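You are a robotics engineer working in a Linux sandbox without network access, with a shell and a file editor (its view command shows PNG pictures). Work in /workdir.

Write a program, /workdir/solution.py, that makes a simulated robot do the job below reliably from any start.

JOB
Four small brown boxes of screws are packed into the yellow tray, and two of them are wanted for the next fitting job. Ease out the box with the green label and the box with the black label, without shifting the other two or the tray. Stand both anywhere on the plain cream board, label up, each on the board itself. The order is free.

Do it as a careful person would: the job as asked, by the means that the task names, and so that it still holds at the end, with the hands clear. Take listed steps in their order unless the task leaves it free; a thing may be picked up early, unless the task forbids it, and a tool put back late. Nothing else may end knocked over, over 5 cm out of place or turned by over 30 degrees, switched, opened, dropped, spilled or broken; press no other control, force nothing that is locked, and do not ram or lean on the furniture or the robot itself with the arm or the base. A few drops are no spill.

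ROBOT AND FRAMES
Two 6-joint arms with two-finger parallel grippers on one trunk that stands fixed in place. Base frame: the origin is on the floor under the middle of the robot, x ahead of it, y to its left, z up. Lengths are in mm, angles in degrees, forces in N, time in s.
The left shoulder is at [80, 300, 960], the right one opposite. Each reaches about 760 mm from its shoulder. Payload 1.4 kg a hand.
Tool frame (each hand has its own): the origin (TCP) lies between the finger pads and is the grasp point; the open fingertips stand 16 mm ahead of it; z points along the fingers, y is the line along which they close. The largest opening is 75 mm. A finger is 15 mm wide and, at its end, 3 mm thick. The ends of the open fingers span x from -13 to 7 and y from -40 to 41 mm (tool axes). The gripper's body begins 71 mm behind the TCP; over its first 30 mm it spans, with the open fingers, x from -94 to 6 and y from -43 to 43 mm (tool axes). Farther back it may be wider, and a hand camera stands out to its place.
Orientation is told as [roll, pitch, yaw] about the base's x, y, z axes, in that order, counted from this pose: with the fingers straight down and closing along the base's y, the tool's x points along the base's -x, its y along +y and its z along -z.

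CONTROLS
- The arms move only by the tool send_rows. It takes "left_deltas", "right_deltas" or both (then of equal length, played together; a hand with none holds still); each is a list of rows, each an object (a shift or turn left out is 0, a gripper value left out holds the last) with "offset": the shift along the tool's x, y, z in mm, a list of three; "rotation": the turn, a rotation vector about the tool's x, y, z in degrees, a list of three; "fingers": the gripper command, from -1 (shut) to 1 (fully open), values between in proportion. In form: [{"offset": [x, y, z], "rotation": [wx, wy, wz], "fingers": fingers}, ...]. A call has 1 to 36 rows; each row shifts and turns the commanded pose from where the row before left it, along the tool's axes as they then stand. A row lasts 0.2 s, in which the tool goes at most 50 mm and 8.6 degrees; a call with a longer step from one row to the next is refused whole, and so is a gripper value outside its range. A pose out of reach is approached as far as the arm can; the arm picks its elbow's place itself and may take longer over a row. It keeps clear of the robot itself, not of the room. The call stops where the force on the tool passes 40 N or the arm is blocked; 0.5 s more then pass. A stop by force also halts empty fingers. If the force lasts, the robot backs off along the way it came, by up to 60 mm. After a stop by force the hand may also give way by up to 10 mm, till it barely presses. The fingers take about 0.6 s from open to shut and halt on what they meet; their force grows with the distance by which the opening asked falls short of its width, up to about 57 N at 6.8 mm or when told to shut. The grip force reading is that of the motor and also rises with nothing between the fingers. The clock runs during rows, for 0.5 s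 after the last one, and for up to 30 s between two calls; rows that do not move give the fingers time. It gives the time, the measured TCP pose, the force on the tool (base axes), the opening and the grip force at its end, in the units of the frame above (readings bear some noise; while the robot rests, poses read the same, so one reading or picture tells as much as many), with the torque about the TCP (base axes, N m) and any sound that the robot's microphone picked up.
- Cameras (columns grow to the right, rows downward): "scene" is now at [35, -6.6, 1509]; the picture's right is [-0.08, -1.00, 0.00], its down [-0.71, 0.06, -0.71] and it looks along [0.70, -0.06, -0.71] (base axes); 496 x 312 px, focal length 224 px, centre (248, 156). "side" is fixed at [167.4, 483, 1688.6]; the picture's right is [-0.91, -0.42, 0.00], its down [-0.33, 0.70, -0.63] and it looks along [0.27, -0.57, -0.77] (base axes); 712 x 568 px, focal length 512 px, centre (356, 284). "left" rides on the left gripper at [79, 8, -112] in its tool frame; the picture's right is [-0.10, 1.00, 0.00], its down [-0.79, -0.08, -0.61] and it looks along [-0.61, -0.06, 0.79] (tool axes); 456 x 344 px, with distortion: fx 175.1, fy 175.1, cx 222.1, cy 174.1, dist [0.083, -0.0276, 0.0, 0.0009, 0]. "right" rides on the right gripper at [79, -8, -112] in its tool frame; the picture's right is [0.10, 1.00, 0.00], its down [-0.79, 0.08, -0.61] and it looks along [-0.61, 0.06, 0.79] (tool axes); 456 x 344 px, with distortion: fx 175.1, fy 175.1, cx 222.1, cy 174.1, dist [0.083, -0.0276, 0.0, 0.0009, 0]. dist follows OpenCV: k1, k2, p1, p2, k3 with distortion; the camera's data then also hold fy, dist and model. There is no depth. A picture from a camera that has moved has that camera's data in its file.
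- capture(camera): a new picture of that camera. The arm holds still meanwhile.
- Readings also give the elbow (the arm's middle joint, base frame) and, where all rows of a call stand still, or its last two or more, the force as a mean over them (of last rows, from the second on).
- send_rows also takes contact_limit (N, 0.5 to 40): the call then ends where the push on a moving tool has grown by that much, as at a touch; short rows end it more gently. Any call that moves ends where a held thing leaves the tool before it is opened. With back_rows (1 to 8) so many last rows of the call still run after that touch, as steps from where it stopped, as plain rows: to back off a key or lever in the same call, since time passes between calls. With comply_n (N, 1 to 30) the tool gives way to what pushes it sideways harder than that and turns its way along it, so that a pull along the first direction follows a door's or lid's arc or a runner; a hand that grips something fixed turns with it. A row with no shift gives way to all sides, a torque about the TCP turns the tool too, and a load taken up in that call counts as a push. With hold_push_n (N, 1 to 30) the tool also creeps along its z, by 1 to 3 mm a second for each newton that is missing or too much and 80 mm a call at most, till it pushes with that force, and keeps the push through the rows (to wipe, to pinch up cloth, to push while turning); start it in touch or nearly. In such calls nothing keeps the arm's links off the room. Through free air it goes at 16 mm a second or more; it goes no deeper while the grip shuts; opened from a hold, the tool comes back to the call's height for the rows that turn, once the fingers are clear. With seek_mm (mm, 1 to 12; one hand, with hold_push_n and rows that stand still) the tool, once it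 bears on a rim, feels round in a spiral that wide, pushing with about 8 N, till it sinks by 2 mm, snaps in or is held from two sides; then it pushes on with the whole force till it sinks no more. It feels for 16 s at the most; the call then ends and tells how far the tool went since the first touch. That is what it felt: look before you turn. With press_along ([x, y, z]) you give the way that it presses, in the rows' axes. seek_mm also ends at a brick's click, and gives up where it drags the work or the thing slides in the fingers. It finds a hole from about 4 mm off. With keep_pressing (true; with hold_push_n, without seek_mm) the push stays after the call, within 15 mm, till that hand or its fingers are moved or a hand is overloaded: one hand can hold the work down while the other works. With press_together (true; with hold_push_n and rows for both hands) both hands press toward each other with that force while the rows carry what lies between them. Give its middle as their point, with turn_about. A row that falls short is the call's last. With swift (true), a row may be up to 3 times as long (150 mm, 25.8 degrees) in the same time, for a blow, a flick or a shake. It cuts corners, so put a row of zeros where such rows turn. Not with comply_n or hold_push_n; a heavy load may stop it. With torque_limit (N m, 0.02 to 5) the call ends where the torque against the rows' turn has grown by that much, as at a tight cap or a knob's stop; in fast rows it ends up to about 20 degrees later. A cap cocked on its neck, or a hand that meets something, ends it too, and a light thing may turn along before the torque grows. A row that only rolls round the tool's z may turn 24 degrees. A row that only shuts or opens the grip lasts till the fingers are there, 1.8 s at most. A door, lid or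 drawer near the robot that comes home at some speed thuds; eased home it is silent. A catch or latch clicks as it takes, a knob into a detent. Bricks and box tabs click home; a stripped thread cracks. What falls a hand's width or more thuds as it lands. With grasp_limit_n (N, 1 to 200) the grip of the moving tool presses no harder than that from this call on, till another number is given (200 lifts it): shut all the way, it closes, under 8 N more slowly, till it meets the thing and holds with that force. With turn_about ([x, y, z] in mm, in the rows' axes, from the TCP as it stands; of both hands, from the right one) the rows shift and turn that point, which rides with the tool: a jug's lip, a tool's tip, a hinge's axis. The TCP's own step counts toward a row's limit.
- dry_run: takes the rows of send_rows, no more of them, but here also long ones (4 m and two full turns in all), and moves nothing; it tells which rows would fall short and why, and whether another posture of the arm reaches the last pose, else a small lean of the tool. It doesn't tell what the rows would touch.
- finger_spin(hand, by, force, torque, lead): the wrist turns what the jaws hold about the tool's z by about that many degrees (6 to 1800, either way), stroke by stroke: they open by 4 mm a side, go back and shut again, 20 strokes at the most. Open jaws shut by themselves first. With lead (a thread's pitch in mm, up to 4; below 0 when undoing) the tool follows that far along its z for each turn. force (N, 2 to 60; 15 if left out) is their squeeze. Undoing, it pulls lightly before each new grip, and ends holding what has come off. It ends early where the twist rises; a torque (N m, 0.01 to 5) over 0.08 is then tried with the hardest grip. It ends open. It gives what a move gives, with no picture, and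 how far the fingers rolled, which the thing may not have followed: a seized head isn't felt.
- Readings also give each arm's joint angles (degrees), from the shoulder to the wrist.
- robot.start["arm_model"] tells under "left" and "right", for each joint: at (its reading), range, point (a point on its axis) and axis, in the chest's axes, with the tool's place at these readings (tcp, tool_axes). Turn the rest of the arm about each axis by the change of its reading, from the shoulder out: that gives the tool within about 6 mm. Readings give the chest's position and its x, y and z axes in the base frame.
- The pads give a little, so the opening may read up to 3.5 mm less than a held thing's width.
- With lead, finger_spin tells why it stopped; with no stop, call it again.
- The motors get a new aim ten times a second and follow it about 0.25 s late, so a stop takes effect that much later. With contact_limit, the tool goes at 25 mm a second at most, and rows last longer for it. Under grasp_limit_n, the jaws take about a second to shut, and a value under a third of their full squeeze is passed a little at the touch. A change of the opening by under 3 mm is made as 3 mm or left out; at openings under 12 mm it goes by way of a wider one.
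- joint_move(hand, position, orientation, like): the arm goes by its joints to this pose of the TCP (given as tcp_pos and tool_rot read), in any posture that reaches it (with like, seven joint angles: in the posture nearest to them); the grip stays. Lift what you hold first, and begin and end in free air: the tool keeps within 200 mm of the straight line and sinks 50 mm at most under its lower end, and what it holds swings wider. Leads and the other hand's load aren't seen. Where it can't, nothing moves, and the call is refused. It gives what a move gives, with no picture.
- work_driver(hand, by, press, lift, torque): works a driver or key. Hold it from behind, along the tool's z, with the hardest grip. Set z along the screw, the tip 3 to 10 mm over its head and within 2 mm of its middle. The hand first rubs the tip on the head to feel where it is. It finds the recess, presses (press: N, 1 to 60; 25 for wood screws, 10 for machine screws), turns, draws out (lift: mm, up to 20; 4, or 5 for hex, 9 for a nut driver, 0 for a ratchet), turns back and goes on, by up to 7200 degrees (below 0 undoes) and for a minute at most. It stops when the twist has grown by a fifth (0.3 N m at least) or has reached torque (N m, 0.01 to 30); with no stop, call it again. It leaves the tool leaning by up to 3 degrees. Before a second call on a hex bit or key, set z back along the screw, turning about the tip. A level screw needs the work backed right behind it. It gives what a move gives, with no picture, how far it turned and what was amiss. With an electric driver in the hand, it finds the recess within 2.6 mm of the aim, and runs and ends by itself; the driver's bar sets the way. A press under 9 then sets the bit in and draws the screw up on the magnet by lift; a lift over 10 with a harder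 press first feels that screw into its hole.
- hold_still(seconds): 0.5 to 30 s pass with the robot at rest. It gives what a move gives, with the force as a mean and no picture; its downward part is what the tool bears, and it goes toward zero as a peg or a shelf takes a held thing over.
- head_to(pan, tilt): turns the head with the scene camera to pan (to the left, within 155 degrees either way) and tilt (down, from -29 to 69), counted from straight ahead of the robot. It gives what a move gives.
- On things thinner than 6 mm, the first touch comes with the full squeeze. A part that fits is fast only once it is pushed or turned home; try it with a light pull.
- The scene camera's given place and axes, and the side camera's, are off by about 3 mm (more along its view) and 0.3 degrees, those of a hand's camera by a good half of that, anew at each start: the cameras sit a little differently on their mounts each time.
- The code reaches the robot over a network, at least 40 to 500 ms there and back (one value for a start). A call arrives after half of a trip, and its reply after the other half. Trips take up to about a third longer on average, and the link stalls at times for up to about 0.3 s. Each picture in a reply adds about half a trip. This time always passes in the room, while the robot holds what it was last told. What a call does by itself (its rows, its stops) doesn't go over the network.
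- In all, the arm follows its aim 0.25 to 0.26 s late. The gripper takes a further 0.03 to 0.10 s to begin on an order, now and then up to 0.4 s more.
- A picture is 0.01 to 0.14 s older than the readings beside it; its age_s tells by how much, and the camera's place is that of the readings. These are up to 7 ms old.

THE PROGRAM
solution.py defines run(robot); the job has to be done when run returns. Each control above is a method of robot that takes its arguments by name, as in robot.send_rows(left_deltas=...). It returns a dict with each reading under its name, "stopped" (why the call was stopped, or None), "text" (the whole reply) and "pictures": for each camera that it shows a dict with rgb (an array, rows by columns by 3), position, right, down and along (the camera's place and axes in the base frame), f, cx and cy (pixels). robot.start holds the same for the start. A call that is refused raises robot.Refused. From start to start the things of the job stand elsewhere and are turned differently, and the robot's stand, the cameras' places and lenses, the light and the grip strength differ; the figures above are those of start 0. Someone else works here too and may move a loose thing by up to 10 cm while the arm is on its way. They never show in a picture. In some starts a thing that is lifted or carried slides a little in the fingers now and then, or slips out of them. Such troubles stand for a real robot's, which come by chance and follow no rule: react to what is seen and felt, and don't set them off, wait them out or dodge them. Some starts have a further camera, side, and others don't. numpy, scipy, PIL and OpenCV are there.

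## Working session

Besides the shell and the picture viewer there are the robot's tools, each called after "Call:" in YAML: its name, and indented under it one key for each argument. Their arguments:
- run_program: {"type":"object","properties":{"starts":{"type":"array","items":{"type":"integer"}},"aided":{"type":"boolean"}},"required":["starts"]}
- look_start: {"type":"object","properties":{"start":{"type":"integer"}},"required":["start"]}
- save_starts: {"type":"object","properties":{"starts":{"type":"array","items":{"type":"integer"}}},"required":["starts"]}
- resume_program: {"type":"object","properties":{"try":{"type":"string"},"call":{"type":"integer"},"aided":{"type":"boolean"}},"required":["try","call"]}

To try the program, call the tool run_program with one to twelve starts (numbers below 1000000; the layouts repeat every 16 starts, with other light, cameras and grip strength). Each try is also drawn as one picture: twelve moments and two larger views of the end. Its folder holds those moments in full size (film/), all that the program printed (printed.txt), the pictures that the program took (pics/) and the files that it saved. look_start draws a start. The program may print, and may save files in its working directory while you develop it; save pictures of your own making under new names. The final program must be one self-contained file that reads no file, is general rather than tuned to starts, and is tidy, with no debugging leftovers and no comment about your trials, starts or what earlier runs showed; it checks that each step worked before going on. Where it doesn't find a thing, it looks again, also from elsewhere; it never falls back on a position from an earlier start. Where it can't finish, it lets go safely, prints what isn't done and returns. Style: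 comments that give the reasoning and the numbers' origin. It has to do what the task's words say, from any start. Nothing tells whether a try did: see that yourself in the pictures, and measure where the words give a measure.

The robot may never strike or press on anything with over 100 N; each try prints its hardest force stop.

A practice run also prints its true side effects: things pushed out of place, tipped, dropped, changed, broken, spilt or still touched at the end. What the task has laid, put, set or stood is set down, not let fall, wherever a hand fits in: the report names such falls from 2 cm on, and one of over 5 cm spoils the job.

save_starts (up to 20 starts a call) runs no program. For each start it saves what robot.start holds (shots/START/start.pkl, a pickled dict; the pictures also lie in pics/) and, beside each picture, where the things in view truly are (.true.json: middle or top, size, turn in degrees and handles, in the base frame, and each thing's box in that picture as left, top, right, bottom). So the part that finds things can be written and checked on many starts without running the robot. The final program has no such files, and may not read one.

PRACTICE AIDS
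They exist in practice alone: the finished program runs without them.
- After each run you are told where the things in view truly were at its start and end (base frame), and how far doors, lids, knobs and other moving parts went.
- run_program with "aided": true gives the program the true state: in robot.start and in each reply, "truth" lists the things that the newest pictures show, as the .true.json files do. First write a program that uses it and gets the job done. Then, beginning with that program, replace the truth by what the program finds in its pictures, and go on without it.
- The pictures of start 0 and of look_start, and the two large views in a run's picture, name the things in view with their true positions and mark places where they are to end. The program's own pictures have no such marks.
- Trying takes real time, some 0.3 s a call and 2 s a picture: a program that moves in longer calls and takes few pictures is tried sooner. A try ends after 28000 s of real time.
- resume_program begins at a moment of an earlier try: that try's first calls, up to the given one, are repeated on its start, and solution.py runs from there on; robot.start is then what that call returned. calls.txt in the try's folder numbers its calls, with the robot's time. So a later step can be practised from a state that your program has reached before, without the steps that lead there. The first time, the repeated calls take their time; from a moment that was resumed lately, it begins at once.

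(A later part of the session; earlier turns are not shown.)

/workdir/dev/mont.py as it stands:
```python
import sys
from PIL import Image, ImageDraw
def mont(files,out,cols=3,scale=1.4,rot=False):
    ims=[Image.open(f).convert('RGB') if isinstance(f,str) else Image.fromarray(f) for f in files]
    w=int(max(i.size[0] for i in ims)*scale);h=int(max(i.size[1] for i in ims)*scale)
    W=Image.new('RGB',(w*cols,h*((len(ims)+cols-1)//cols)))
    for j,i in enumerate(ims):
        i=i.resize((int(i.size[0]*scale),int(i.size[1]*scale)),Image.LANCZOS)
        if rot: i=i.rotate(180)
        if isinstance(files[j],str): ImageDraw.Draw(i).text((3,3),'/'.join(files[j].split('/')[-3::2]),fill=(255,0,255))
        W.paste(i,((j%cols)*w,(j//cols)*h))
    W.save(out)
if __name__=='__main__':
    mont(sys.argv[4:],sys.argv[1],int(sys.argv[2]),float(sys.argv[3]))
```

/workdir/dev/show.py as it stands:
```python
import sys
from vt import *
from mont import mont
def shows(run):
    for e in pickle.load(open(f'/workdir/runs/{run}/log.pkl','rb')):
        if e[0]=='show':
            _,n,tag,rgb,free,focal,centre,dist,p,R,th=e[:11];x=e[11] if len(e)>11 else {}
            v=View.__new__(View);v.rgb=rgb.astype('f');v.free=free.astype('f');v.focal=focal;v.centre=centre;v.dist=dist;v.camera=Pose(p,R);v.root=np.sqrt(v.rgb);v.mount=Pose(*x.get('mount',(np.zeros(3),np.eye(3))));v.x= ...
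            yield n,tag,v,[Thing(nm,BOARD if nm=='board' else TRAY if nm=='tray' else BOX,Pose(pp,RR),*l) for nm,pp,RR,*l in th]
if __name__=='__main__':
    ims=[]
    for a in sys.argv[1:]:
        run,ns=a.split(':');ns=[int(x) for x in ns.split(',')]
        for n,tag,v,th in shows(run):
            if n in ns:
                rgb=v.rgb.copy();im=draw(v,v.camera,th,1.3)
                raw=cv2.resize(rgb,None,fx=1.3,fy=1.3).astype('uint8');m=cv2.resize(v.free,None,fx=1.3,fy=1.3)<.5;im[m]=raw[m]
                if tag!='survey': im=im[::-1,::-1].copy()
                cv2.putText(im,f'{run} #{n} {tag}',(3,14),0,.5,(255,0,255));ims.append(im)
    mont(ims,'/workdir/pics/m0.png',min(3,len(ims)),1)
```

Call:
run_program:
  starts: [1011,1014,1018,1013,1016,1002,1005,1009]
  aided: true

```text
start 1011: the program ran to its end; ended at 680 s after 139 calls; force stops 0; side effects: box of x screws tipped; box of x screws was dropped, not set down; box of five by seventy screws was let fall 5 cm into its place; picture: runs/023_start1011/film.png
truly, at the start (base frame, mm): box of three and a half by sixteen screws middle [580.0, -223.0, 930.0], turned 180.0 degrees; cream panel offcut middle [593.0, 110.0, 909.0], turned -180.0 degrees; box of five by seventy screws middle [580.0, -297.0, 930.0], turned 180.0 degrees; parts tray middle [580.0, -260.0, 917.0], turned 90.0 degrees; box of four by thirty screws middle [580.0, -371.0, 930.0], turned 180.0 degrees; box of four by forty screws middle [580.0, -149.0, 930.0], turned -180.0 degrees; abrasives drawer middle [639.0, 386.0, 782.0], slid to 0.0 (shut 0.0, open 336.0); edging drawer middle [639.0, -147.0, 782.0], slid to 0.0 (shut 0.0, open 336.0)
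truly, at the end (base frame, mm): box of three and a half by sixteen screws middle [576.0, 81.0, 945.0], turned -158.0 degrees; cream panel offcut middle [593.0, 110.0, 909.0], turned -180.0 degrees; box of five by seventy screws middle [599.0, -52.0, 948.0], turned 176.0 degrees; box of four by thirty screws middle [580.0, -371.0, 930.0], turned 180.0 degrees; dowelled frame middle [520.0, -721.0, 915.0], turned -90.0 degrees; parts tray middle [580.0, -261.0, 917.0], turned 90.0 degrees
truly, parts that move: abrasives drawer slides from 0 (shut) to 336 (open) mm: 0 at the start, 0 to 0 on the way, 0 at the end; edging drawer slides from 0 (shut) to 336 (open) mm: 0 at the start, 0 to 0 on the way, 0 at the end; disc sander switch turns from -8 (shut) to 8 (open) degrees: -8 at the start, -8 to -8 on the way, -8 at the end; edging iron dial turns from 0 (shut) to 120 (open) degrees: 0 at the start, 0 to 0 on the way, 0 at the end; disc sander disc turns from 0 (shut) to 360 (open) degrees: -0 at the start, -0 to -0 on the way, -0 at the end; worktop bolt nut turns from 0 (shut) to 1080 (open) degrees: -0 at the start, -0 to -0 on the way, -0 at the end; hinge borer switch turns from -8 (shut) to 8 (open) degrees: -8 at the start, -8 to -8 on the way, -8 at the end
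Setback: DROP ('black', 185)
Setback: dropped at 175
Setback: the black box and a free place on the board are not both within reach
Setback: the black box and a free place on the board are not both within reach
Setback: the black box and a free place on the board are not both within reach
Setback: the black box and a free place on the board are not both within reach
Setback: the black box and a free place on the board are not both within reach
Setback: the black box and a free place on the board are not both within reach
Setback: the black box and a free place on the board are not both within reach
Setback: the black box and a free place on the board are not both within reach
Setback: the black box and a free place on the board are not both within reach
Setback: the black box and a free place on the board are not both within reach
Setback: the black box and a free place on the board are not both within reach
Setback: the black box and a free place on the board are not both within reach
Setback: the black box and a free place on the board are not both within reach
Setback: the black box and a free place on the board are not both within reach
Setback: the black box and a free place on the board are not both within reach
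Setback: the black box and a free place on the board are not both within reach
Not done: the box with the black label was not seen standing on the board.

start 1014: the program ran to its end; ended at 1337 s after 270 calls; force stops 0; side effects: box of x screws tipped; picture: runs/023_start1014/film.png
truly, at the start (base frame, mm): box of three and a half by sixteen screws middle [480.0, -173.0, 930.0], turned 180.0 degrees; cream panel offcut middle [451.0, 157.0, 909.0], turned -180.0 degrees; box of five by seventy screws middle [480.0, -247.0, 930.0], turned 180.0 degrees; box of four by thirty screws middle [480.0, -321.0, 930.0], turned 180.0 degrees; dowelled frame middle [420.0, -671.0, 915.0], turned -90.0 degrees; open-ended spanner middle [535.0, -621.0, 902.0], turned -86.0 degrees; parts tray middle [480.0, -210.0, 917.0], turned 90.0 degrees; abrasives drawer middle [539.0, 436.0, 782.0], slid to 0.0 (shut 0.0, open 336.0); frame stile middle [420.0, -784.0, 915.0], slid to 0.0 (shut 0.0, open 12.0); hinge borer switch middle [697.0, 405.0, 968.0], turned to -8.0 degrees (shut -8.0, open 8.0); hinge borer middle [610.0, 550.0, 1089.0], turned -90.0 degrees; hinge borer bit middle [648.0, 550.0, 1015.0], turned to 0.0 degrees (shut 0.0, open 360.0); disc sander switch middle [607.0, 20.0, 917.0], turned to -8.0 degrees (shut -8.0, open 8.0); box of four by forty screws middle [480.0, -99.0, 930.0], turned -180.0 degrees; worktop joint middle [660.0, -577.0, 919.0], turned -90.0 degrees
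truly, at the end (base frame, mm): box of three and a half by sixteen screws middle [439.0, 165.0, 945.0], turned -130.0 degrees; cream panel offcut middle [451.0, 157.0, 909.0], turned -180.0 degrees; box of five by seventy screws middle [481.0, -184.0, 933.0], turned -164.0 degrees; dowelled frame middle [420.0, -671.0, 915.0], turned -90.0 degrees; box of four by thirty screws middle [480.0, -321.0, 930.0], turned -180.0 degrees; open-ended spanner middle [535.0, -621.0, 902.0], turned -86.0 degrees; parts tray middle [479.0, -210.0, 917.0], turned 90.0 degrees; frame stile middle [420.0, -784.0, 915.0], slid to 0.0 (shut 0.0, open 12.0); abrasives drawer middle [539.0, 436.0, 782.0], slid to 0.0 (shut 0.0, open 336.0); hinge borer middle [610.0, 550.0, 1089.0], turned -90.0 degrees; hinge borer bit middle [648.0, 550.0, 1015.0], turned to 0.0 degrees (shut 0.0, open 360.0); borer clamp arm middle [580.0, 727.0, 1014.0], turned to 84.4 degrees (shut -2.0, open 87.0); worktop joint middle [660.0, -577.0, 919.0], turned -90.0 degrees; box of four by forty screws middle [480.0, -99.0, 930.0], turned 180.0 degrees; hinge borer head middle [675.0, 550.0, 1117.0], slid to -0.0 (shut 0.0, open 69.0); borer toggle clamp middle [580.0, 766.0, 1008.0], turned to 85.0 degrees (shut 0.0, open 85.0)
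truly, parts that move: abrasives drawer slides from 0 (shut) to 336 (open) mm: 0 at the start, 0 to 0 on the way, 0 at the end; frame stile slides from 0 (shut) to 12 (open) mm: 0 at the start, 0 to 0 on the way, 0 at the end; hinge borer switch turns from -8 (shut) to 8 (open) degrees: -8 at the start, -8 to -8 on the way, -8 at the end; hinge borer bit turns from 0 (shut) to 360 (open) degrees: 0 at the start, 0 to 0 on the way, 0 at the end; disc sander switch turns from -8 (shut) to 8 (open) degrees: -8 at the start, -8 to -8 on the way, -8 at the end; borer clamp arm turns from -2 (shut) to 87 (open) degrees: 84.4 at the start, 84.4 to 84.4 on the way, 84.4 at the end; hinge borer head slides from 0 (shut) to 69 (open) mm: -0 at the start, -0 to -0 on the way, -0 at the end; borer toggle clamp turns from 0 (shut) to 85 (open) degrees: 85 at the start, 85 to 85 on the way, 85 at the end
Setback: DROP ('black', 100)
Setback: stopped in row 5 (right hand): the held thing left the tool
Setback: dropped at 91
Setback: the place for the box is no longer where it was seen
Setback: the black box is not found where it fell
Setback: the black box is not found where it fell
Setback: the black box is not found where it fell
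Setback: the black box is not found where it fell
Setback: the black box is not found where it fell
Setback: the black box is not found where it fell
Setback: the black box is not found where it fell
Setback: the black box is not found where it fell
Setback: the black box is not found where it fell
Setback: the black box is not found where it fell
Setback: the black box is not found where it fell
Setback: the black box is not found where it fell
Setback: the black box is not found where it fell
Setback: the black box is not found where it fell
Not done: the box with the black label was not seen standing on the board.

start 1018: the program ran to its end; ended at 563 s after 217 calls; force stops 0; side effects: none; picture: runs/023_start1018/film.png
truly, at the start (base frame, mm): box of three and a half by sixteen screws middle [530.0, -123.0, 930.0], turned 180.0 degrees; cream panel offcut middle [489.0, 197.0, 909.0], turned 0.0 degrees; box of five by seventy screws middle [530.0, -197.0, 930.0], turned 180.0 degrees; box of four by thirty screws middle [530.0, -271.0, 930.0], turned 180.0 degrees; parts tray middle [530.0, -160.0, 917.0], turned 90.0 degrees; box of four by forty screws middle [530.0, -49.0, 930.0], turned -180.0 degrees; dowelled frame middle [470.0, -621.0, 915.0], turned -90.0 degrees; abrasives drawer middle [589.0, 486.0, 782.0], slid to 0.0 (shut 0.0, open 336.0); edging drawer middle [589.0, -47.0, 782.0], slid to 0.0 (shut 0.0, open 336.0); open-ended spanner middle [585.0, -571.0, 902.0], turned -86.0 degrees; disc sander switch middle [657.0, 70.0, 917.0], turned to -8.0 degrees (shut -8.0, open 8.0)
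truly, at the end (base frame, mm): box of three and a half by sixteen screws middle [472.0, 191.0, 945.0], turned -131.0 degrees; cream panel offcut middle [489.0, 197.0, 909.0], turned 0.0 degrees; box of five by seventy screws middle [486.0, 91.0, 945.0], turned -153.0 degrees; dowelled frame middle [470.0, -621.0, 915.0], turned -90.0 degrees; box of four by thirty screws middle [530.0, -272.0, 930.0], turned -180.0 degrees; frame stile middle [470.0, -734.0, 915.0], slid to 0.0 (shut 0.0, open 12.0); open-ended spanner middle [585.0, -571.0, 902.0], turned -86.0 degrees; abrasives drawer middle [589.0, 486.0, 782.0], slid to 0.0 (shut 0.0, open 336.0); parts tray middle [530.0, -161.0, 917.0], turned 90.0 degrees
truly, parts that move: abrasives drawer slides from 0 (shut) to 336 (open) mm: 0 at the start, 0 to 0 on the way, 0 at the end; edging drawer slides from 0 (shut) to 336 (open) mm: 0 at the start, 0 to 0 on the way, 0 at the end; disc sander switch turns from -8 (shut) to 8 (open) degrees: -8 at the start, -8 to -8 on the way, -8 at the end; frame stile slides from 0 (shut) to 12 (open) mm: 0 at the start, 0 to 0 on the way, 0 at the end; edging iron dial turns from 0 (shut) to 120 (open) degrees: 0 at the start, 0 to 0 on the way, 0 at the end; disc sander disc turns from 0 (shut) to 360 (open) degrees: -0 at the start, -0 to -0 on the way, -0 at the end; worktop bolt nut turns from 0 (shut) to 1080 (open) degrees: -0 at the start, -0 to -0 on the way, -0 at the end; hinge borer switch turns from -8 (shut) to 8 (open) degrees: -8 at the start, -8 to -8 on the way, -8 at the end
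Setback: DROP ('green', 70)
Setback: dropped at 69
Setback: stopped in row 7 (right hand): the held thing left the tool
Setback: stopped in row 9 (right hand): the held thing left the tool
Setback: stopped in row 6 (right hand): the held thing left the tool
Done: both boxes stand on the board.

start 1013: the program ran to its end; ended at 607 s after 211 calls; force stops 0; side effects: none; picture: runs/023_start1013/film.png
truly, at the start (base frame, mm): box of three and a half by sixteen screws middle [530.0, -123.0, 930.0], turned 180.0 degrees; cream panel offcut middle [488.0, 210.0, 909.0], turned -3.0 degrees; box of five by seventy screws middle [530.0, -197.0, 930.0], turned 180.0 degrees; box of four by thirty screws middle [530.0, -271.0, 930.0], turned 180.0 degrees; parts tray middle [530.0, -160.0, 917.0], turned 90.0 degrees; box of four by forty screws middle [530.0, -49.0, 930.0], turned -180.0 degrees; dowelled frame middle [470.0, -621.0, 915.0], turned -90.0 degrees; abrasives drawer middle [589.0, 486.0, 782.0], slid to 0.0 (shut 0.0, open 336.0); open-ended spanner middle [585.0, -571.0, 902.0], turned -86.0 degrees; edging drawer middle [589.0, -47.0, 782.0], slid to 0.0 (shut 0.0, open 336.0); disc sander switch middle [657.0, 70.0, 917.0], turned to -8.0 degrees (shut -8.0, open 8.0)
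truly, at the end (base frame, mm): box of three and a half by sixteen screws middle [471.0, 328.0, 945.0], turned -178.0 degrees; cream panel offcut middle [488.0, 210.0, 909.0], turned -3.0 degrees; box of five by seventy screws middle [473.0, 116.0, 945.0], turned -136.0 degrees; dowelled frame middle [470.0, -621.0, 915.0], turned -90.0 degrees; box of four by thirty screws middle [530.0, -271.0, 930.0], turned 180.0 degrees; frame stile middle [470.0, -734.0, 915.0], slid to 0.0 (shut 0.0, open 12.0); open-ended spanner middle [585.0, -571.0, 902.0], turned -86.0 degrees; abrasives drawer middle [589.0, 486.0, 782.0], slid to 0.0 (shut 0.0, open 336.0); parts tray middle [530.0, -160.0, 917.0], turned 90.0 degrees
truly, parts that move: abrasives drawer slides from 0 (shut) to 336 (open) mm: 0 at the start, 0 to 0 on the way, 0 at the end; edging drawer slides from 0 (shut) to 336 (open) mm: 0 at the start, 0 to 0 on the way, 0 at the end; disc sander switch turns from -8 (shut) to 8 (open) degrees: -8 at the start, -8 to -8 on the way, -8 at the end; frame stile slides from 0 (shut) to 12 (open) mm: 0 at the start, 0 to 0 on the way, 0 at the end; edging iron dial turns from 0 (shut) to 120 (open) degrees: 0 at the start, 0 to 0 on the way, 0 at the end; disc sander disc turns from 0 (shut) to 360 (open) degrees: -0 at the start, -0 to -0 on the way, -0 at the end; worktop bolt nut turns from 0 (shut) to 1080 (open) degrees: -0 at the start, -0 to -0 on the way, -0 at the end; hinge borer switch turns from -8 (shut) to 8 (open) degrees: -8 at the start, -8 to -8 on the way, -8 at the end
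Setback: DROP ('green', 178)
Setback: dropped at 177
Setback: the green box is no longer where it was seen
Setback: the green box and a free place on the board are not both within reach
Setback: the green box is not found where it fell
Setback: stopped in row 3 (left hand): the held thing left the tool
Setback: the green box is not found where it fell
Setback: stopped in row 8 (left hand): the held thing left the tool
Done: both boxes stand on the board.

start 1016: the program ran to its end; ended at 250 s after 111 calls; force stops 0; side effects: none; picture: runs/023_start1016/film.png
truly, at the start (base frame, mm): box of three and a half by sixteen screws middle [530.0, -223.0, 930.0], turned 180.0 degrees; cream panel offcut middle [512.0, 106.0, 909.0], turned -174.0 degrees; box of five by seventy screws middle [530.0, -297.0, 930.0], turned 180.0 degrees; parts tray middle [530.0, -260.0, 917.0], turned 90.0 degrees; box of four by thirty screws middle [530.0, -371.0, 930.0], turned 180.0 degrees; box of four by forty screws middle [530.0, -149.0, 930.0], turned -180.0 degrees; abrasives drawer middle [589.0, 386.0, 782.0], slid to 0.0 (shut 0.0, open 336.0); edging drawer middle [589.0, -147.0, 782.0], slid to 0.0 (shut 0.0, open 336.0); hinge borer middle [660.0, 500.0, 1089.0], turned -90.0 degrees; dowelled frame middle [470.0, -721.0, 915.0], turned -90.0 degrees; disc sander switch middle [657.0, -30.0, 917.0], turned to -8.0 degrees (shut -8.0, open 8.0)
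truly, at the end (base frame, mm): box of three and a half by sixteen screws middle [497.0, 110.0, 945.0], turned -137.0 degrees; cream panel offcut middle [512.0, 106.0, 909.0], turned -174.0 degrees; box of five by seventy screws middle [509.0, -1.0, 945.0], turned -162.0 degrees; box of four by thirty screws middle [530.0, -371.0, 930.0], turned -180.0 degrees; dowelled frame middle [470.0, -721.0, 915.0], turned -90.0 degrees; parts tray middle [530.0, -260.0, 917.0], turned 90.0 degrees; open-ended spanner middle [585.0, -671.0, 902.0], turned -86.0 degrees; borer clamp arm middle [630.0, 677.0, 1014.0], turned to 84.4 degrees (shut -2.0, open 87.0); abrasives drawer middle [589.0, 386.0, 782.0], slid to 0.0 (shut 0.0, open 336.0); box of four by forty screws middle [530.0, -149.0, 930.0], turned -180.0 degrees; hinge borer middle [660.0, 500.0, 1089.0], turned -90.0 degrees; hinge borer bit middle [698.0, 500.0, 1015.0], turned to 0.0 degrees (shut 0.0, open 360.0); frame stile middle [470.0, -834.0, 915.0], slid to 0.0 (shut 0.0, open 12.0)
truly, parts that move: abrasives drawer slides from 0 (shut) to 336 (open) mm: 0 at the start, 0 to 0 on the way, 0 at the end; edging drawer slides from 0 (shut) to 336 (open) mm: 0 at the start, 0 to 0 on the way, 0 at the end; disc sander switch turns from -8 (shut) to 8 (open) degrees: -8 at the start, -8 to -8 on the way, -8 at the end; borer clamp arm turns from -2 (shut) to 87 (open) degrees: 84.4 at the start, 84.4 to 84.4 on the way, 84.4 at the end; hinge borer bit turns from 0 (shut) to 360 (open) degrees: 0 at the start, 0 to 0 on the way, 0 at the end; frame stile slides from 0 (shut) to 12 (open) mm: 0 at the start, 0 to 0 on the way, 0 at the end; edging iron dial turns from 0 (shut) to 120 (open) degrees: 0 at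 the start, 0 to 0 on the way, 0 at the end; disc sander disc turns from 0 (shut) to 360 (open) degrees: -0 at the start, -0 to -0 on the way, -0 at the end
Setback: DROP ('green', 195)
Setback: dropped at 199
Setback: stopped in row 7 (right hand): the held thing left the tool
Done: both boxes stand on the board.

start 1002: the program ran to its end; ended at 1998 s after 232 calls; force stops 0; side effects: none; picture: runs/023_start1002/film.png
truly, at the start (base frame, mm): box of three and a half by sixteen screws middle [530.0, -123.0, 930.0], turned 180.0 degrees; cream panel offcut middle [489.0, 197.0, 909.0], turned 0.0 degrees; box of five by seventy screws middle [530.0, -197.0, 930.0], turned 180.0 degrees; box of four by thirty screws middle [530.0, -271.0, 930.0], turned 180.0 degrees; parts tray middle [530.0, -160.0, 917.0], turned 90.0 degrees; box of four by forty screws middle [530.0, -49.0, 930.0], turned -180.0 degrees; dowelled frame middle [470.0, -621.0, 915.0], turned -90.0 degrees; abrasives drawer middle [589.0, 486.0, 782.0], slid to 0.0 (shut 0.0, open 336.0); edging drawer middle [589.0, -47.0, 782.0], slid to 0.0 (shut 0.0, open 336.0); open-ended spanner middle [585.0, -571.0, 902.0], turned -86.0 degrees; disc sander switch middle [657.0, 70.0, 917.0], turned to -8.0 degrees (shut -8.0, open 8.0)
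truly, at the end (base frame, mm): box of three and a half by sixteen screws middle [514.0, -54.0, 985.0], turned -170.0 degrees; cream panel offcut middle [489.0, 197.0, 909.0], turned 0.0 degrees; box of five by seventy screws middle [530.0, -197.0, 930.0], turned 180.0 degrees; dowelled frame middle [470.0, -621.0, 915.0], turned -90.0 degrees; box of four by thirty screws middle [530.0, -271.0, 930.0], turned 180.0 degrees; frame stile middle [470.0, -734.0, 915.0], slid to 0.0 (shut 0.0, open 12.0); open-ended spanner middle [585.0, -571.0, 902.0], turned -86.0 degrees; abrasives drawer middle [589.0, 486.0, 782.0], slid to 0.0 (shut 0.0, open 336.0); parts tray middle [530.0, -160.0, 917.0], turned 90.0 degrees
truly, parts that move: abrasives drawer slides from 0 (shut) to 336 (open) mm: 0 at the start, 0 to 0 on the way, 0 at the end; edging drawer slides from 0 (shut) to 336 (open) mm: 0 at the start, 0 to 0 on the way, 0 at the end; disc sander switch turns from -8 (shut) to 8 (open) degrees: -8 at the start, -8 to -8 on the way, -8 at the end; frame stile slides from 0 (shut) to 12 (open) mm: 0 at the start, 0 to 0 on the way, 0 at the end; edging iron dial turns from 0 (shut) to 120 (open) degrees: 0 at the start, 0 to 0 on the way, 0 at the end; disc sander disc turns from 0 (shut) to 360 (open) degrees: -0 at the start, -0 to -0 on the way, -0 at the end; worktop bolt nut turns from 0 (shut) to 1080 (open) degrees: -0 at the start, -0 to -0 on the way, -0 at the end; odd screws drawer slides from 0 (shut) to 125 (open) mm: 0 at the start, 0 to 0 on the way, 0 at the end
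Setback: DROP ('green', 110)
Setback: dropped at 117
Setback: the green box is not found where it fell
Setback: the green box is not found where it fell
Setback: the green box is not found where it fell
Setback: the green box is not found where it fell
Setback: the green box is not found where it fell
Setback: the green box is not found where it fell
Setback: the green box is not found where it fell
Setback: the green box is no longer where it was seen
Setback: the green box is no longer where it was seen
Setback: the green box is no longer where it was seen
Setback: the green box is not found where it fell
Setback: the green box is not found where it fell
Setback: the green box is not found where it fell
Setback: the green box is not found where it fell
Setback: the green box is not found where it fell
Setback: the green box is no longer where it was seen
Setback: the green box is not found where it fell
Not done: the box with the green label was not seen standing on the board.
Not done: the box with the black label was not seen standing on the board.

start 1005: the program ran to its end; ended at 250 s after 120 calls; force stops 0; side effects: none; picture: runs/023_start1005/film.png
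truly, at the start (base frame, mm): box of three and a half by sixteen screws middle [530.0, -223.0, 930.0], turned 180.0 degrees; cream panel offcut middle [507.0, 117.0, 909.0], turned -1.0 degrees; box of five by seventy screws middle [530.0, -297.0, 930.0], turned 180.0 degrees; parts tray middle [530.0, -260.0, 917.0], turned 90.0 degrees; box of four by thirty screws middle [530.0, -371.0, 930.0], turned 180.0 degrees; box of four by forty screws middle [530.0, -149.0, 930.0], turned -180.0 degrees; abrasives drawer middle [589.0, 386.0, 782.0], slid to 0.0 (shut 0.0, open 336.0); edging drawer middle [589.0, -147.0, 782.0], slid to 0.0 (shut 0.0, open 336.0); hinge borer middle [660.0, 500.0, 1089.0], turned -90.0 degrees; dowelled frame middle [470.0, -721.0, 915.0], turned -90.0 degrees; disc sander switch middle [657.0, -30.0, 917.0], turned to -8.0 degrees (shut -8.0, open 8.0)
truly, at the end (base frame, mm): box of three and a half by sixteen screws middle [492.0, 113.0, 945.0], turned -137.0 degrees; cream panel offcut middle [507.0, 117.0, 909.0], turned -1.0 degrees; box of five by seventy screws middle [511.0, 13.0, 945.0], turned -146.0 degrees; box of four by thirty screws middle [530.0, -371.0, 930.0], turned -180.0 degrees; dowelled frame middle [470.0, -721.0, 915.0], turned -90.0 degrees; parts tray middle [530.0, -260.0, 917.0], turned 90.0 degrees; open-ended spanner middle [585.0, -671.0, 902.0], turned -86.0 degrees; abrasives drawer middle [589.0, 386.0, 782.0], slid to 0.0 (shut 0.0, open 336.0); box of four by forty screws middle [530.0, -149.0, 930.0], turned -180.0 degrees; borer clamp arm middle [630.0, 677.0, 1014.0], turned to 84.4 degrees (shut -2.0, open 87.0); hinge borer middle [660.0, 500.0, 1089.0], turned -90.0 degrees; frame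 stile middle [470.0, -834.0, 915.0], slid to 0.0 (shut 0.0, open 12.0); hinge borer bit middle [698.0, 500.0, 1015.0], turned to 0.0 degrees (shut 0.0, open 360.0)
truly, parts that move: abrasives drawer slides from 0 (shut) to 336 (open) mm: 0 at the start, 0 to 0 on the way, 0 at the end; edging drawer slides from 0 (shut) to 336 (open) mm: 0 at the start, 0 to 0 on the way, 0 at the end; disc sander switch turns from -8 (shut) to 8 (open) degrees: -8 at the start, -8 to -8 on the way, -8 at the end; borer clamp arm turns from -2 (shut) to 87 (open) degrees: 84.4 at the start, 84.4 to 84.4 on the way, 84.4 at the end; hinge borer bit turns from 0 (shut) to 360 (open) degrees: 0 at the start, 0 to 0 on the way, 0 at the end; frame stile slides from 0 (shut) to 12 (open) mm: 0 at the start, 0 to 0 on the way, 0 at the end; edging iron dial turns from 0 (shut) to 120 (open) degrees: 0 at the start, 0 to 0 on the way, 0 at the end; disc sander disc turns from 0 (shut) to 360 (open) degrees: -0 at the start, -0 to -0 on the way, -0 at the end
Setback: DROP ('green', 172)
Setback: dropped at 180
Done: both boxes stand on the board.

start 1009: the program ran to its end; ended at 232 s after 120 calls; force stops 0; side effects: none; picture: runs/023_start1009/film.png
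truly, at the start (base frame, mm): box of three and a half by sixteen screws middle [480.0, -223.0, 930.0], turned 180.0 degrees; cream panel offcut middle [425.0, 113.0, 909.0], turned 177.0 degrees; box of five by seventy screws middle [480.0, -297.0, 930.0], turned 180.0 degrees; box of four by thirty screws middle [480.0, -371.0, 930.0], turned 180.0 degrees; dowelled frame middle [420.0, -721.0, 915.0], turned -90.0 degrees; parts tray middle [480.0, -260.0, 917.0], turned 90.0 degrees; abrasives drawer middle [539.0, 386.0, 782.0], slid to 0.0 (shut 0.0, open 336.0); hinge borer middle [610.0, 500.0, 1089.0], turned -90.0 degrees; open-ended spanner middle [535.0, -671.0, 902.0], turned -86.0 degrees; hinge borer bit middle [648.0, 500.0, 1015.0], turned to 0.0 degrees (shut 0.0, open 360.0); hinge borer switch middle [697.0, 355.0, 968.0], turned to -8.0 degrees (shut -8.0, open 8.0); box of four by forty screws middle [480.0, -149.0, 930.0], turned -180.0 degrees; hinge borer head middle [675.0, 500.0, 1117.0], slid to -0.0 (shut 0.0, open 69.0); frame stile middle [420.0, -834.0, 915.0], slid to 0.0 (shut 0.0, open 12.0)
truly, at the end (base frame, mm): box of three and a half by sixteen screws middle [413.0, 115.0, 945.0], turned -146.0 degrees; cream panel offcut middle [425.0, 113.0, 909.0], turned 177.0 degrees; box of five by seventy screws middle [414.0, 225.0, 945.0], turned -176.0 degrees; box of four by thirty screws middle [480.0, -371.0, 930.0], turned 180.0 degrees; dowelled frame middle [420.0, -721.0, 915.0], turned -90.0 degrees; parts tray middle [480.0, -260.0, 917.0], turned 90.0 degrees; open-ended spanner middle [535.0, -671.0, 902.0], turned -86.0 degrees; borer clamp arm middle [580.0, 677.0, 1014.0], turned to 84.4 degrees (shut -2.0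, open 87.0); hinge borer middle [610.0, 500.0, 1089.0], turned -90.0 degrees; abrasives drawer middle [539.0, 386.0, 782.0], slid to 0.0 (shut 0.0, open 336.0); hinge borer bit middle [648.0, 500.0, 1015.0], turned to 0.0 degrees (shut 0.0, open 360.0); box of four by forty screws middle [480.0, -148.0, 930.0], turned 180.0 degrees; borer toggle clamp middle [580.0, 716.0, 1008.0], turned to 85.0 degrees (shut 0.0, open 85.0); frame stile middle [420.0, -834.0, 915.0], slid to 0.0 (shut 0.0, open 12.0); hinge borer head middle [675.0, 500.0, 1117.0], slid to -0.0 (shut 0.0, open 69.0); worktop joint middle [660.0, -627.0, 919.0], turned -90.0 degrees
truly, parts that move: abrasives drawer slides from 0 (shut) to 336 (open) mm: 0 at the start, 0 to 0 on the way, 0 at the end; hinge borer bit turns from 0 (shut) to 360 (open) degrees: 0 at the start, 0 to 0 on the way, 0 at the end; hinge borer switch turns from -8 (shut) to 8 (open) degrees: -8 at the start, -8 to -8 on the way, -8 at the end; hinge borer head slides from 0 (shut) to 69 (open) mm: -0 at the start, -0 to -0 on the way, -0 at the end; frame stile slides from 0 (shut) to 12 (open) mm: 0 at the start, 0 to 0 on the way, 0 at the end; borer clamp arm turns from -2 (shut) to 87 (open) degrees: 84.4 at the start, 84.4 to 84.4 on the way, 84.4 at the end; borer toggle clamp turns from 0 (shut) to 85 (open) degrees: 85 at the start, 85 to 85 on the way, 85 at the end; edging drawer slides from 0 (shut) to 336 (open) mm: 0 at the start, 0 to 0 on the way, 0 at the end
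Setback: DROP ('black', 72)
Setback: dropped at 62
Done: both boxes stand on the board.
```

```bash
cd /workdir/dev && grep -n "fallen\|gaps\|Setback\|plan\|TRUTH green\|spot\|far\|survey" ../runs/023_start1002/dev.txt | cut -c1-210 | sed -n 8,62p
```

```text
35:   TRUTH green [531.0, -121.0, 933.0] -180 1
38:   TRUTH green [531.0, -123.0, 1005.0] -180 0
43:  spot [466.8 188.2 945.5] 50 reserve 32
45:   TRUTH green [513.0, -54.0, 985.0] -171 0
47:Setback: dropped at 117
52: #10 survey  tray:0.93/27[ 528. -162.  918.]-1 board:1.00/32[487. 196. 909.]-1 green:0.79/20[558. -61. 930.]8 blue:0.97/17[ 526. -273.  930.]-1 black:1.00/20[ 527. -198.  930.]-1
54: #11 far err [ 1.2 -2.2 -2.8] [-3.1  0.7  3.5] step [ 1.2 -2.2 -2.8 -3.1  0.7  3.5] tray:0.87/24 board:1.00/53 purple:0.39/36 black:0.95/27
55:  fallen 31.7 [32.2 33.4] x3 turns 0 [510.6 -54.5 985.5] [0.  0.  8.1]
56:  fallen 22.9 [22.9 22.9] x4 turns 2 [510.5 -54.7 985.5] [0.  0.  7.9]
58: #12 far err [-0.6 -1.7 -4.2] [-2.3  1.1  4.3] step [-0.9  0.7 -1.2  0.1 -0.2  0.5] tray:0.81/41 board:1.00/37 blue:0.93/30 purple:0.33/25 black:1.00/39
59:  fallen 13.8 [20.4 33.7] x4 turns -1 [ 554.1 -118.   933. ] [ 0.   0.  -0.5]
60:  fallen 12.9 [18.5 29.8] x1 turns 0 [510.5  27.8 971.9] [30.2  1.3  0.9]
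62: #13 far err [-2.9  0.8 -5.7] [-3.5 -1.2  3.9] step [-3.8  2.1 -1.4  0.  -1.5  0.4] tray:0.81/22 board:0.88/20 purple:0.32/29 black:1.00/1
63:  fallen 18.1 [24.7 37.9] x1 turns -1 [559.1  32.6 976.3] [26.2  3.7 11.4]
64:  fallen 16.5 [19.6 25.9] x1 turns -1 [617.2 -21.4 963. ] [26.  -2.  -5.9]
66: #14 far err [ 2.9 -2.3 -8.1] [-3.7  0.1  3.2] step [ 6.  -3.1 -2.5 -0.3  1.2 -0.8] tray:1.00/23 board:0.99/43 purple:0.55/36 black:1.00/2
67:  fallen 21.8 [28.  40.3] x1 turns 0 [504.8 -22.5 985.5] [ 0.   0.  -0.9]
68:  fallen 20.9 [27.8 41.5] x2 turns -1 [505.5 -19.8 988. ] [ 0.   0.  -0.8]
69:Setback: the green box is not found where it fell
73: #15 survey  tray:0.85/27[ 526. -159.  918.]0 board:1.00/32[487. 196. 909.]-1 green:0.85/20[557. -60. 930.]10 blue:0.97/17[ 526. -273.  930.]-1 black:1.00/20[ 527. -198.  930.]-1
75: #16 far err [ 0.5 -1.5 -2.9] [-3.1  0.7  3.5] step [ 0.5 -1.5 -2.9 -3.1  0.7  3.5] tray:0.98/24 board:1.00/53 purple:0.37/36 black:0.95/28
76:  fallen 31.8 [32.4 33.5] x2 turns 0 [509.8 -53.5 985.5] [0.  0.  8.1]
77:  fallen 23.0 [23. 23.] x4 turns 2 [509.7 -53.6 985.5] [0.  0.  7.8]
79: #17 far err [-1.1 -1.  -2.7] [-2.3  1.6  4.3] step [-0.9  0.5  0.2  0.1  0.2  0.4] tray:0.83/39 board:1.00/36 blue:0.93/32 purple:0.30/25 black:0.92/39
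80:  fallen 13.0 [19.4 32.4] x4 turns 0 [505.   30.9 968.2] [30.7  2.3  0.5]
81:  fallen 12.5 [18.3 30. ] x1 turns -1 [503.   16.7 973.3] [28.2  2.6  0.7]
83: #18 far err [-3.1  1.3 -5.9] [-3.5 -1.1  4. ] step [-3.   2.2 -3.   0.1 -1.9  0.5] tray:0.81/22 board:0.96/17 purple:0.21/32 black:0.80/5
84:  fallen 17.4 [21.5 29.9] x1 turns -1 [609.4 -14.3 964.2] [43.   1.5 -2.5]
85:  fallen 17.0 [23.2 35.8] x2 turns -1 [558.7 -47.2 988. ] [0.  0.  9.7]
87: #19 far err [-2.3 -3.  -3. ] [-3.5  0.4  3.7] step [ 0.6 -4.9  2.8  0.   0.8 -0.4] tray:0.91/23 board:1.00/16 blue:1.00/3 purple:0.30/27 black:0.90/13
88:  fallen 19.0 [25.1 37.3] x4 turns -1 [585.8  28.4 971.7] [19.   0.7  7. ]
89:  fallen 16.8 [21.4 30.6] x1 turns -1 [654.3  31.  972.2] [30.7 -0.6 -2.8]
90:Setback: the green box is not found where it fell
94: #20 survey  tray:0.91/28[ 529. -161.  918.]-1 board:1.00/32[487. 196. 909.]-1 green:0.85/20[557. -60. 930.]10 blue:0.97/17[ 526. -273.  930.]-1 black:1.00/20[ 527. -198.  930.]-1
96: #21 far err [ 1.6 -2.2 -2.9] [-3.1  0.6  3.6] step [ 1.6 -2.2 -2.9 -3.1  0.6  3.6] tray:0.83/23 board:1.00/53 purple:0.39/34 black:0.95/27
97:  fallen 31.5 [32.1 33.3] x4 turns 0 [511.  -54.4 985.5] [0.  0.  8.1]
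98:  fallen 22.8 [22.8 22.8] x4 turns 2 [510.9 -54.5 985.5] [0.  0.  7.9]
100: #22 far err [-1.3 -1.4 -4.9] [-2.3  0.5  4.2] step [-1.9  1.1 -1.8  0.1 -0.7  0.3] tray:0.81/43 board:1.00/35 blue:0.90/33 purple:0.38/24 black:0.92/38
101:  fallen 13.0 [19.1 31.2] x2 turns 0 [514.6  33.4 961.3] [30.9  0.8  0.6]
102:  fallen 12.7 [17.9 28.2] x2 turns 0 [543.8  47.9 945.5] [0.  0.  0.5]
104: #23 far err [-6.5  0.5 -8.1] [-3.3 -3.   4.3] step [-6.8  1.5 -2.9  0.1 -2.7  0.9] tray:0.81/22 board:0.95/16 purple:0.31/32 black:0.80/5
105:  fallen 18.3 [24.7 37.6] x1 turns -1 [ 584.4 -118.2  946. ] [38.9 -0.4  1.7]
106:  fallen 17.5 [23.7 36.2] x1 turns 0 [ 598.9 -114.1  952.2] [34.8 -4.2  6. ]
108: #24 far err [-4.5 -3.9 -8. ] [-3.7 -0.8  3.8] step [ 1.8 -6.4 -0.   0.2  1.3 -0.5] tray:1.00/20 board:1.00/18 purple:0.36/28 black:1.00/23
109:  fallen 21.6 [24.5 30.3] x1 turns -1 [616.6 -90.9 939.7] [-30.9   2.1   1.8]
110:  fallen 18.8 [22.7 30.3] x1 turns -1 [607.8 -89.4 943. ] [-30.8   1.3   2.4]
111:Setback: the green box is not found where it fell
115: #25 survey  tray:0.93/28[ 529. -161.  918.]-1 board:1.00/32[487. 196. 909.]-1 green:0.82/20[557. -60. 930.]10 blue:0.97/17[ 526. -273.  930.]-1 black:1.00/20[ 527. -198.  930.]-1
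117: #26 far err [ 2.1 -2.6 -3.4] [-3.   0.6  3.7] step [ 2.1 -2.6 -3.4 -3.   0.6  3.7] tray:0.83/24 board:1.00/53 purple:0.36/36 black:0.95/27
118:  fallen 31.6 [32.2 33.3] x2 turns 0 [511.2 -54.2 985.5] [0.  0.  8.3]
119:  fallen 22.9 [22.9 22.9] x5 turns 2 [511.1 -54.4 985.5] [0.  0.  7.9]
121: #27 far err [-0.  -2.  -4.3] [-2.2  1.1  4.3] step [-1.   1.  -0.6  0.1 -0.1  0.3] tray:0.85/41 board:1.00/35 blue:0.93/32 purple:0.30/26 black:0.98/39
122:  fallen 11.7 [18.4 31.8] x1 turns -1 [ 564.2 -146.   933. ] [0.  0.  1.3]
123:  fallen 10.7 [17.7 31.8] x3 turns -1 [517.9  30.4 962.3] [30.1  0.7  0.9]
125: #28 far err [-0.5  0.3 -9. ] [-3.2 -1.8  4.4] step [-2.   1.8 -4.8  0.3 -2.1  0.9] tray:0.75/22 board:0.96/17 purple:0.27/32 black:0.80/5
```

```bash
cd /workdir/dev && awk '/dropped at/{f=1} f' ../runs/023_start1014/dev.txt | grep -v "^\[" | cut -c1-200 | head -75
```

```text
Setback: dropped at 91
  slab tray 0.97 0.87 [ 483.6 -213.7  917.5] [ 488. -216.  918.]
  slab board 0.93 1.0 [453.5 150.8 909. ] [456. 152. 918.]
 #34 survey  tray:0.87/36[ 484. -214.  918.]-1 board:1.00/35[454. 151. 909.]1 green:0.98/26[441. 160. 946.]49 blue:1.00/21[ 484. -325.  930.]-1 purple:0.94/26[ 483. -103.  930.]-0 black:0.95/20[ 486. 
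 #35 far err [ 0.4  5.9 -9.4] [-3.6  1.1 -2.4] step [ 0.4  5.9 -9.4 -3.6  1.1 -2.4] tray:0.88/28 board:0.77/42 blue:0.83/9 purple:0.55/29 green:0.71/36
  fallen 33.4 [36.  41.3] x5 turns -1 [ 480.7 -167.6  933. ] [ 0.   0.  14.3]
  fallen 26.1 [30.3 38.5] x5 turns 0 [ 482.2 -170.6  930.5] [ 0.  0. 14.]
 #36 far err [  1.9 -10.9  -4. ] [-1.8  4.5 -1.4] step [  1.5 -17.4   5.1   1.8   3.3   0.9] tray:0.80/42 board:1.00/22 blue:0.89/47 purple:0.95/31 green:1.00/25
  fallen 28.3 [28.3 28.3] x12 turns -1 [ 482.1 -188.   933. ] [ 0.  0. 15.]
  fallen 23.8 [27.8 35.7] x2 turns -1 [ 450.8 -131.9  988. ] [0.  0.  2.1]
  gaps [25. 30.]
  plan black (50, 16, 12, 22)
 #37 far err [  4.6 -12.4 -13.9] [-0.6  4.8 -1.4] step [  1.1  -1.8 -10.2   0.5   0.1   0.3] tray:0.73/8 blue:0.93/26 purple:0.92/39 black:0.83/45
  miss 36 [  0.8  -1.8 -11.2] [0.5 0.4 0.4] 65.0
 #38 look err [  5.3 -12.4 -14.6] [-0.8  5.3 -1.3] step [ 0.7  0.1 -0.8 -0.2  0.5  0.1] tray:0.27/8 blue:0.95/23 purple:0.92/47 black:0.81/38
  miss 36 [ 0.8  0.4 -2.3] [0.  0.7 0.3] 65.0
 #39 look err [  5.2 -12.  -14.3] [-0.9  4.9 -1.4] step [-0.1  0.5  0.2 -0.1 -0.3 -0.1] tray:0.73/8 blue:0.94/23 purple:0.96/40 black:0.87/45
  miss 23 [0.2 1.  2.3] [-0.1 -0.3 -0.1] 65.0
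 #40 look err [  4.1 -10.6 -13.4] [-0.8  4.8 -1.1] step [-1.   1.4  1.   0.  -0.1  0.3] tray:0.46/9 blue:0.94/23 purple:1.00/26 black:0.93/40
  miss 8 [-0.8  1.6 -0.6] [-0.   0.1  0.1] 65.0
 #41 look err [  3.6 -10.1 -13.9] [-0.9  4.1 -1.1] step [-0.4  0.4 -0.5 -0.1 -0.7  0. ] tray:0.81/11 blue:1.00/20 purple:0.96/25 black:1.00/29
  miss None [-0.1  0.6 -0.9] [-0.1 -0.5 -0.1] 58.0
   TRUTH black [478.0, -182.0, 933.0] -165 90
 #42 look err [  3.1 -10.9 -13.4] [-0.6  3.9 -0.9] step [-0.6 -0.7  0.4  0.3 -0.1  0.2] tray:1.00/11 blue:1.00/20 purple:0.97/25 black:0.98/28
  held [14.4  0.5 18.1] [   0.1 -129.3    0.1]
   TRUTH black [477.0, -183.0, 933.0] -165 90
  lift miss [-0.7 -0.9  2.5 -0.2  0.2  0. ] load 2.5 2.4
  lift miss [-0.8  1.3  3.3 -0.1  0.2  0.3] load 4.0 4.7
   TRUTH black [478.0, -182.0, 934.0] -165 90
  lift miss [ 0.7 -0.1  4.5  0.2  0.   0. ] load 5.5 6.1
   TRUTH black [482.0, -181.0, 938.0] -165 90
  lift miss [ 3.9  2.5  8.9  0.2 -1.3  0.3] load 7.0 6.3
   TRUTH black [482.0, -182.0, 1011.0] -165 90
  lift miss [ 4.5 -0.7 81.8  0.1 -1.  -0.4] load 4.8
 #43 held  black:0.89/28
  held [14.6  0.1 16.8] [   0.1 -129.3    0.1]
 #44 look err [  0.7 -11.3 -14.4] [-1.   4.4 -1.5] step [-2.6 -0.4 -1.  -0.4  0.4 -0.6] tray:1.00/11 blue:0.36/24 purple:0.75/42
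 #45 far err [  4.9  -9.4 -17.2] [-0.7  5.2 -0.9] step [ 1.7  1.4 -3.8 -0.   1.3  0. ] tray:0.81/13 blue:0.87/19 purple:0.95/44
  spot [421.8  44.1 948. ] 74 reserve 120
   TRUTH black [416.0, 30.0, 972.0] -108 92
   TRUTH black [417.0, 39.0, 958.0] -103 36
 #46 held  black:0.86/30
  held [21.1  0.1 19.9] [   0.1 -129.3    0.1]
 #47 far err [13.8 -5.3 -3.6] [-1.8  7.5 -1. ] step [-6.2 -2.2 -2.7  0.4  6.1  3.6] board:0.57/27
Setback: the place for the box is no longer where it was seen
   TRUTH black [478.0, -181.0, 1004.0] -165 90
 #48 held  black:0.85/31
  held [20.3  0.4 20.7] [   0.1 -129.3    0.1]
 #49 far err [  3.8  -7.2 -16.3] [-1.3  5.3 -1.6] step [ 1.   3.8 -3.  -0.6  1.4 -0.6] tray:0.81/13 blue:1.00/25 purple:0.97/40
  box miss [-0.1  2.8 71.2 -1.1  2.4 -0.5] aside 3.3 tol 5.3 weigh 5.8
   TRUTH black [481.0, -184.0, 934.0] -165 90
 #50 held  black:0.97/32
  held [20.1  0.6 21.2] [   0.1 -129.3    0.1]
 #51 look err [  1.9  -5.2 -16.1] [-0.9  4.6 -2.6] step [-2.7  1.7  0.2  0.3 -0.7 -1.1] tray:0.76/10 blue:0.96/19 purple:0.87/27
  box miss [ 0.7  2.9  0.9  0.4 -1.  -1.1] aside 3.9 tol 5.3 weigh 5.0
   TRUTH black [481.0, -184.0, 933.0] -164 90
  borne -1.5 [-0.3  0.8 -3.2 -0.1  0.   0.6]
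  slab tray 0.97 0.76 [ 486.4 -213.5  917.5] [ 488. -216.  918.]
  slab board 0.93 1.0 [453.6 150.8 909. ] [456. 152. 918.]
 #52 survey  tray:0.76/36[ 486. -214.  918.]0 board:1.00/35[454. 151. 909.]1 green:0.98/26[441. 160. 946.]49 blue:0.95/21[ 484. -325.  930.]-1 purple:0.88/26[ 483. -103.  930.]0 black:0.97/20[ 488. -1
 #53 far err [ 4.4  2.1 -7.2] [-4.4  2.4 -1.5] step [ 4.4  2.1 -7.2 -4.4  2.4 -1.5] tray:0.81/14 board:0.87/40 purple:0.75/24 green:1.00/3
  fallen 19.2 [27.6 44.4] x1 turns -1 [498.7 -16.7 944.7] [22.8  1.6  1.1]
  fallen 14.6 [24.6 44.8] x1 turns 0 [494.3 -20.3 954.8] [22.2  1.8  1.1]
 #54 far err [  7.2 -19.   -7.1] [-3.7  3.7 -0.9] step [  2.6 -21.8  -0.2   0.8   1.5   0.6] tray:0.80/18 board:1.00/25 purple:0.94/48
  fallen 13.9 [23.3 42.1] x1 turns -1 [468.9 -42.  965.5] [30.9  2.5 -4.7]
  fallen 12.9 [16.5 23.6] x1 turns 0 [446.4 -18.4 965.3] [41.5 -1.4 92.4]
 #55 far err [  4.4 -15.6 -13.4] [-3.5  4.  -1.7] step [-2.9  1.5 -2.7 -0.2 -0.1 -1.4] board:1.00/20 green:1.00/30
  fallen 12.5 [21.7 40. ] x1 turns -1 [575.7  63.5 933. ] [ 0.   0.  90.1]
  fallen 11.0 [20.6 39.8] x1 turns -1 [575.   34.3 933. ] [ 0.   0.  81.1]
 #56 far err [  8.3 -21.9  -6.9] [-4.6  3.  -1.6] step [ 3.  -3.9  2.5 -0.4  0.   0.6] tray:1.00/9 board:1.00/39 purple:1.00/1 green:0.98/22
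  fallen 12.0 [17.5 28.6] x6 turns 1 [326.8  22.9 933. ] [ 0.   0.  90.2]
  fallen 11.4 [15.2 22.8] x1 turns 1 [326.8  55.6 933. ] [ 0.   0.  90.1]
Setback: the black box is not found where it fell
  slab tray 0.97 0.76 [ 486.3 -212.6  917.5] [ 488. -216.  918.]
  slab board 0.93 1.0 [453.5 150.8 909. ] [456. 152. 918.]
```

```bash
cd /workdir/dev && python3 show.py 023_start1002:11,12 023_start1014:47
```

```text
(no output)
```

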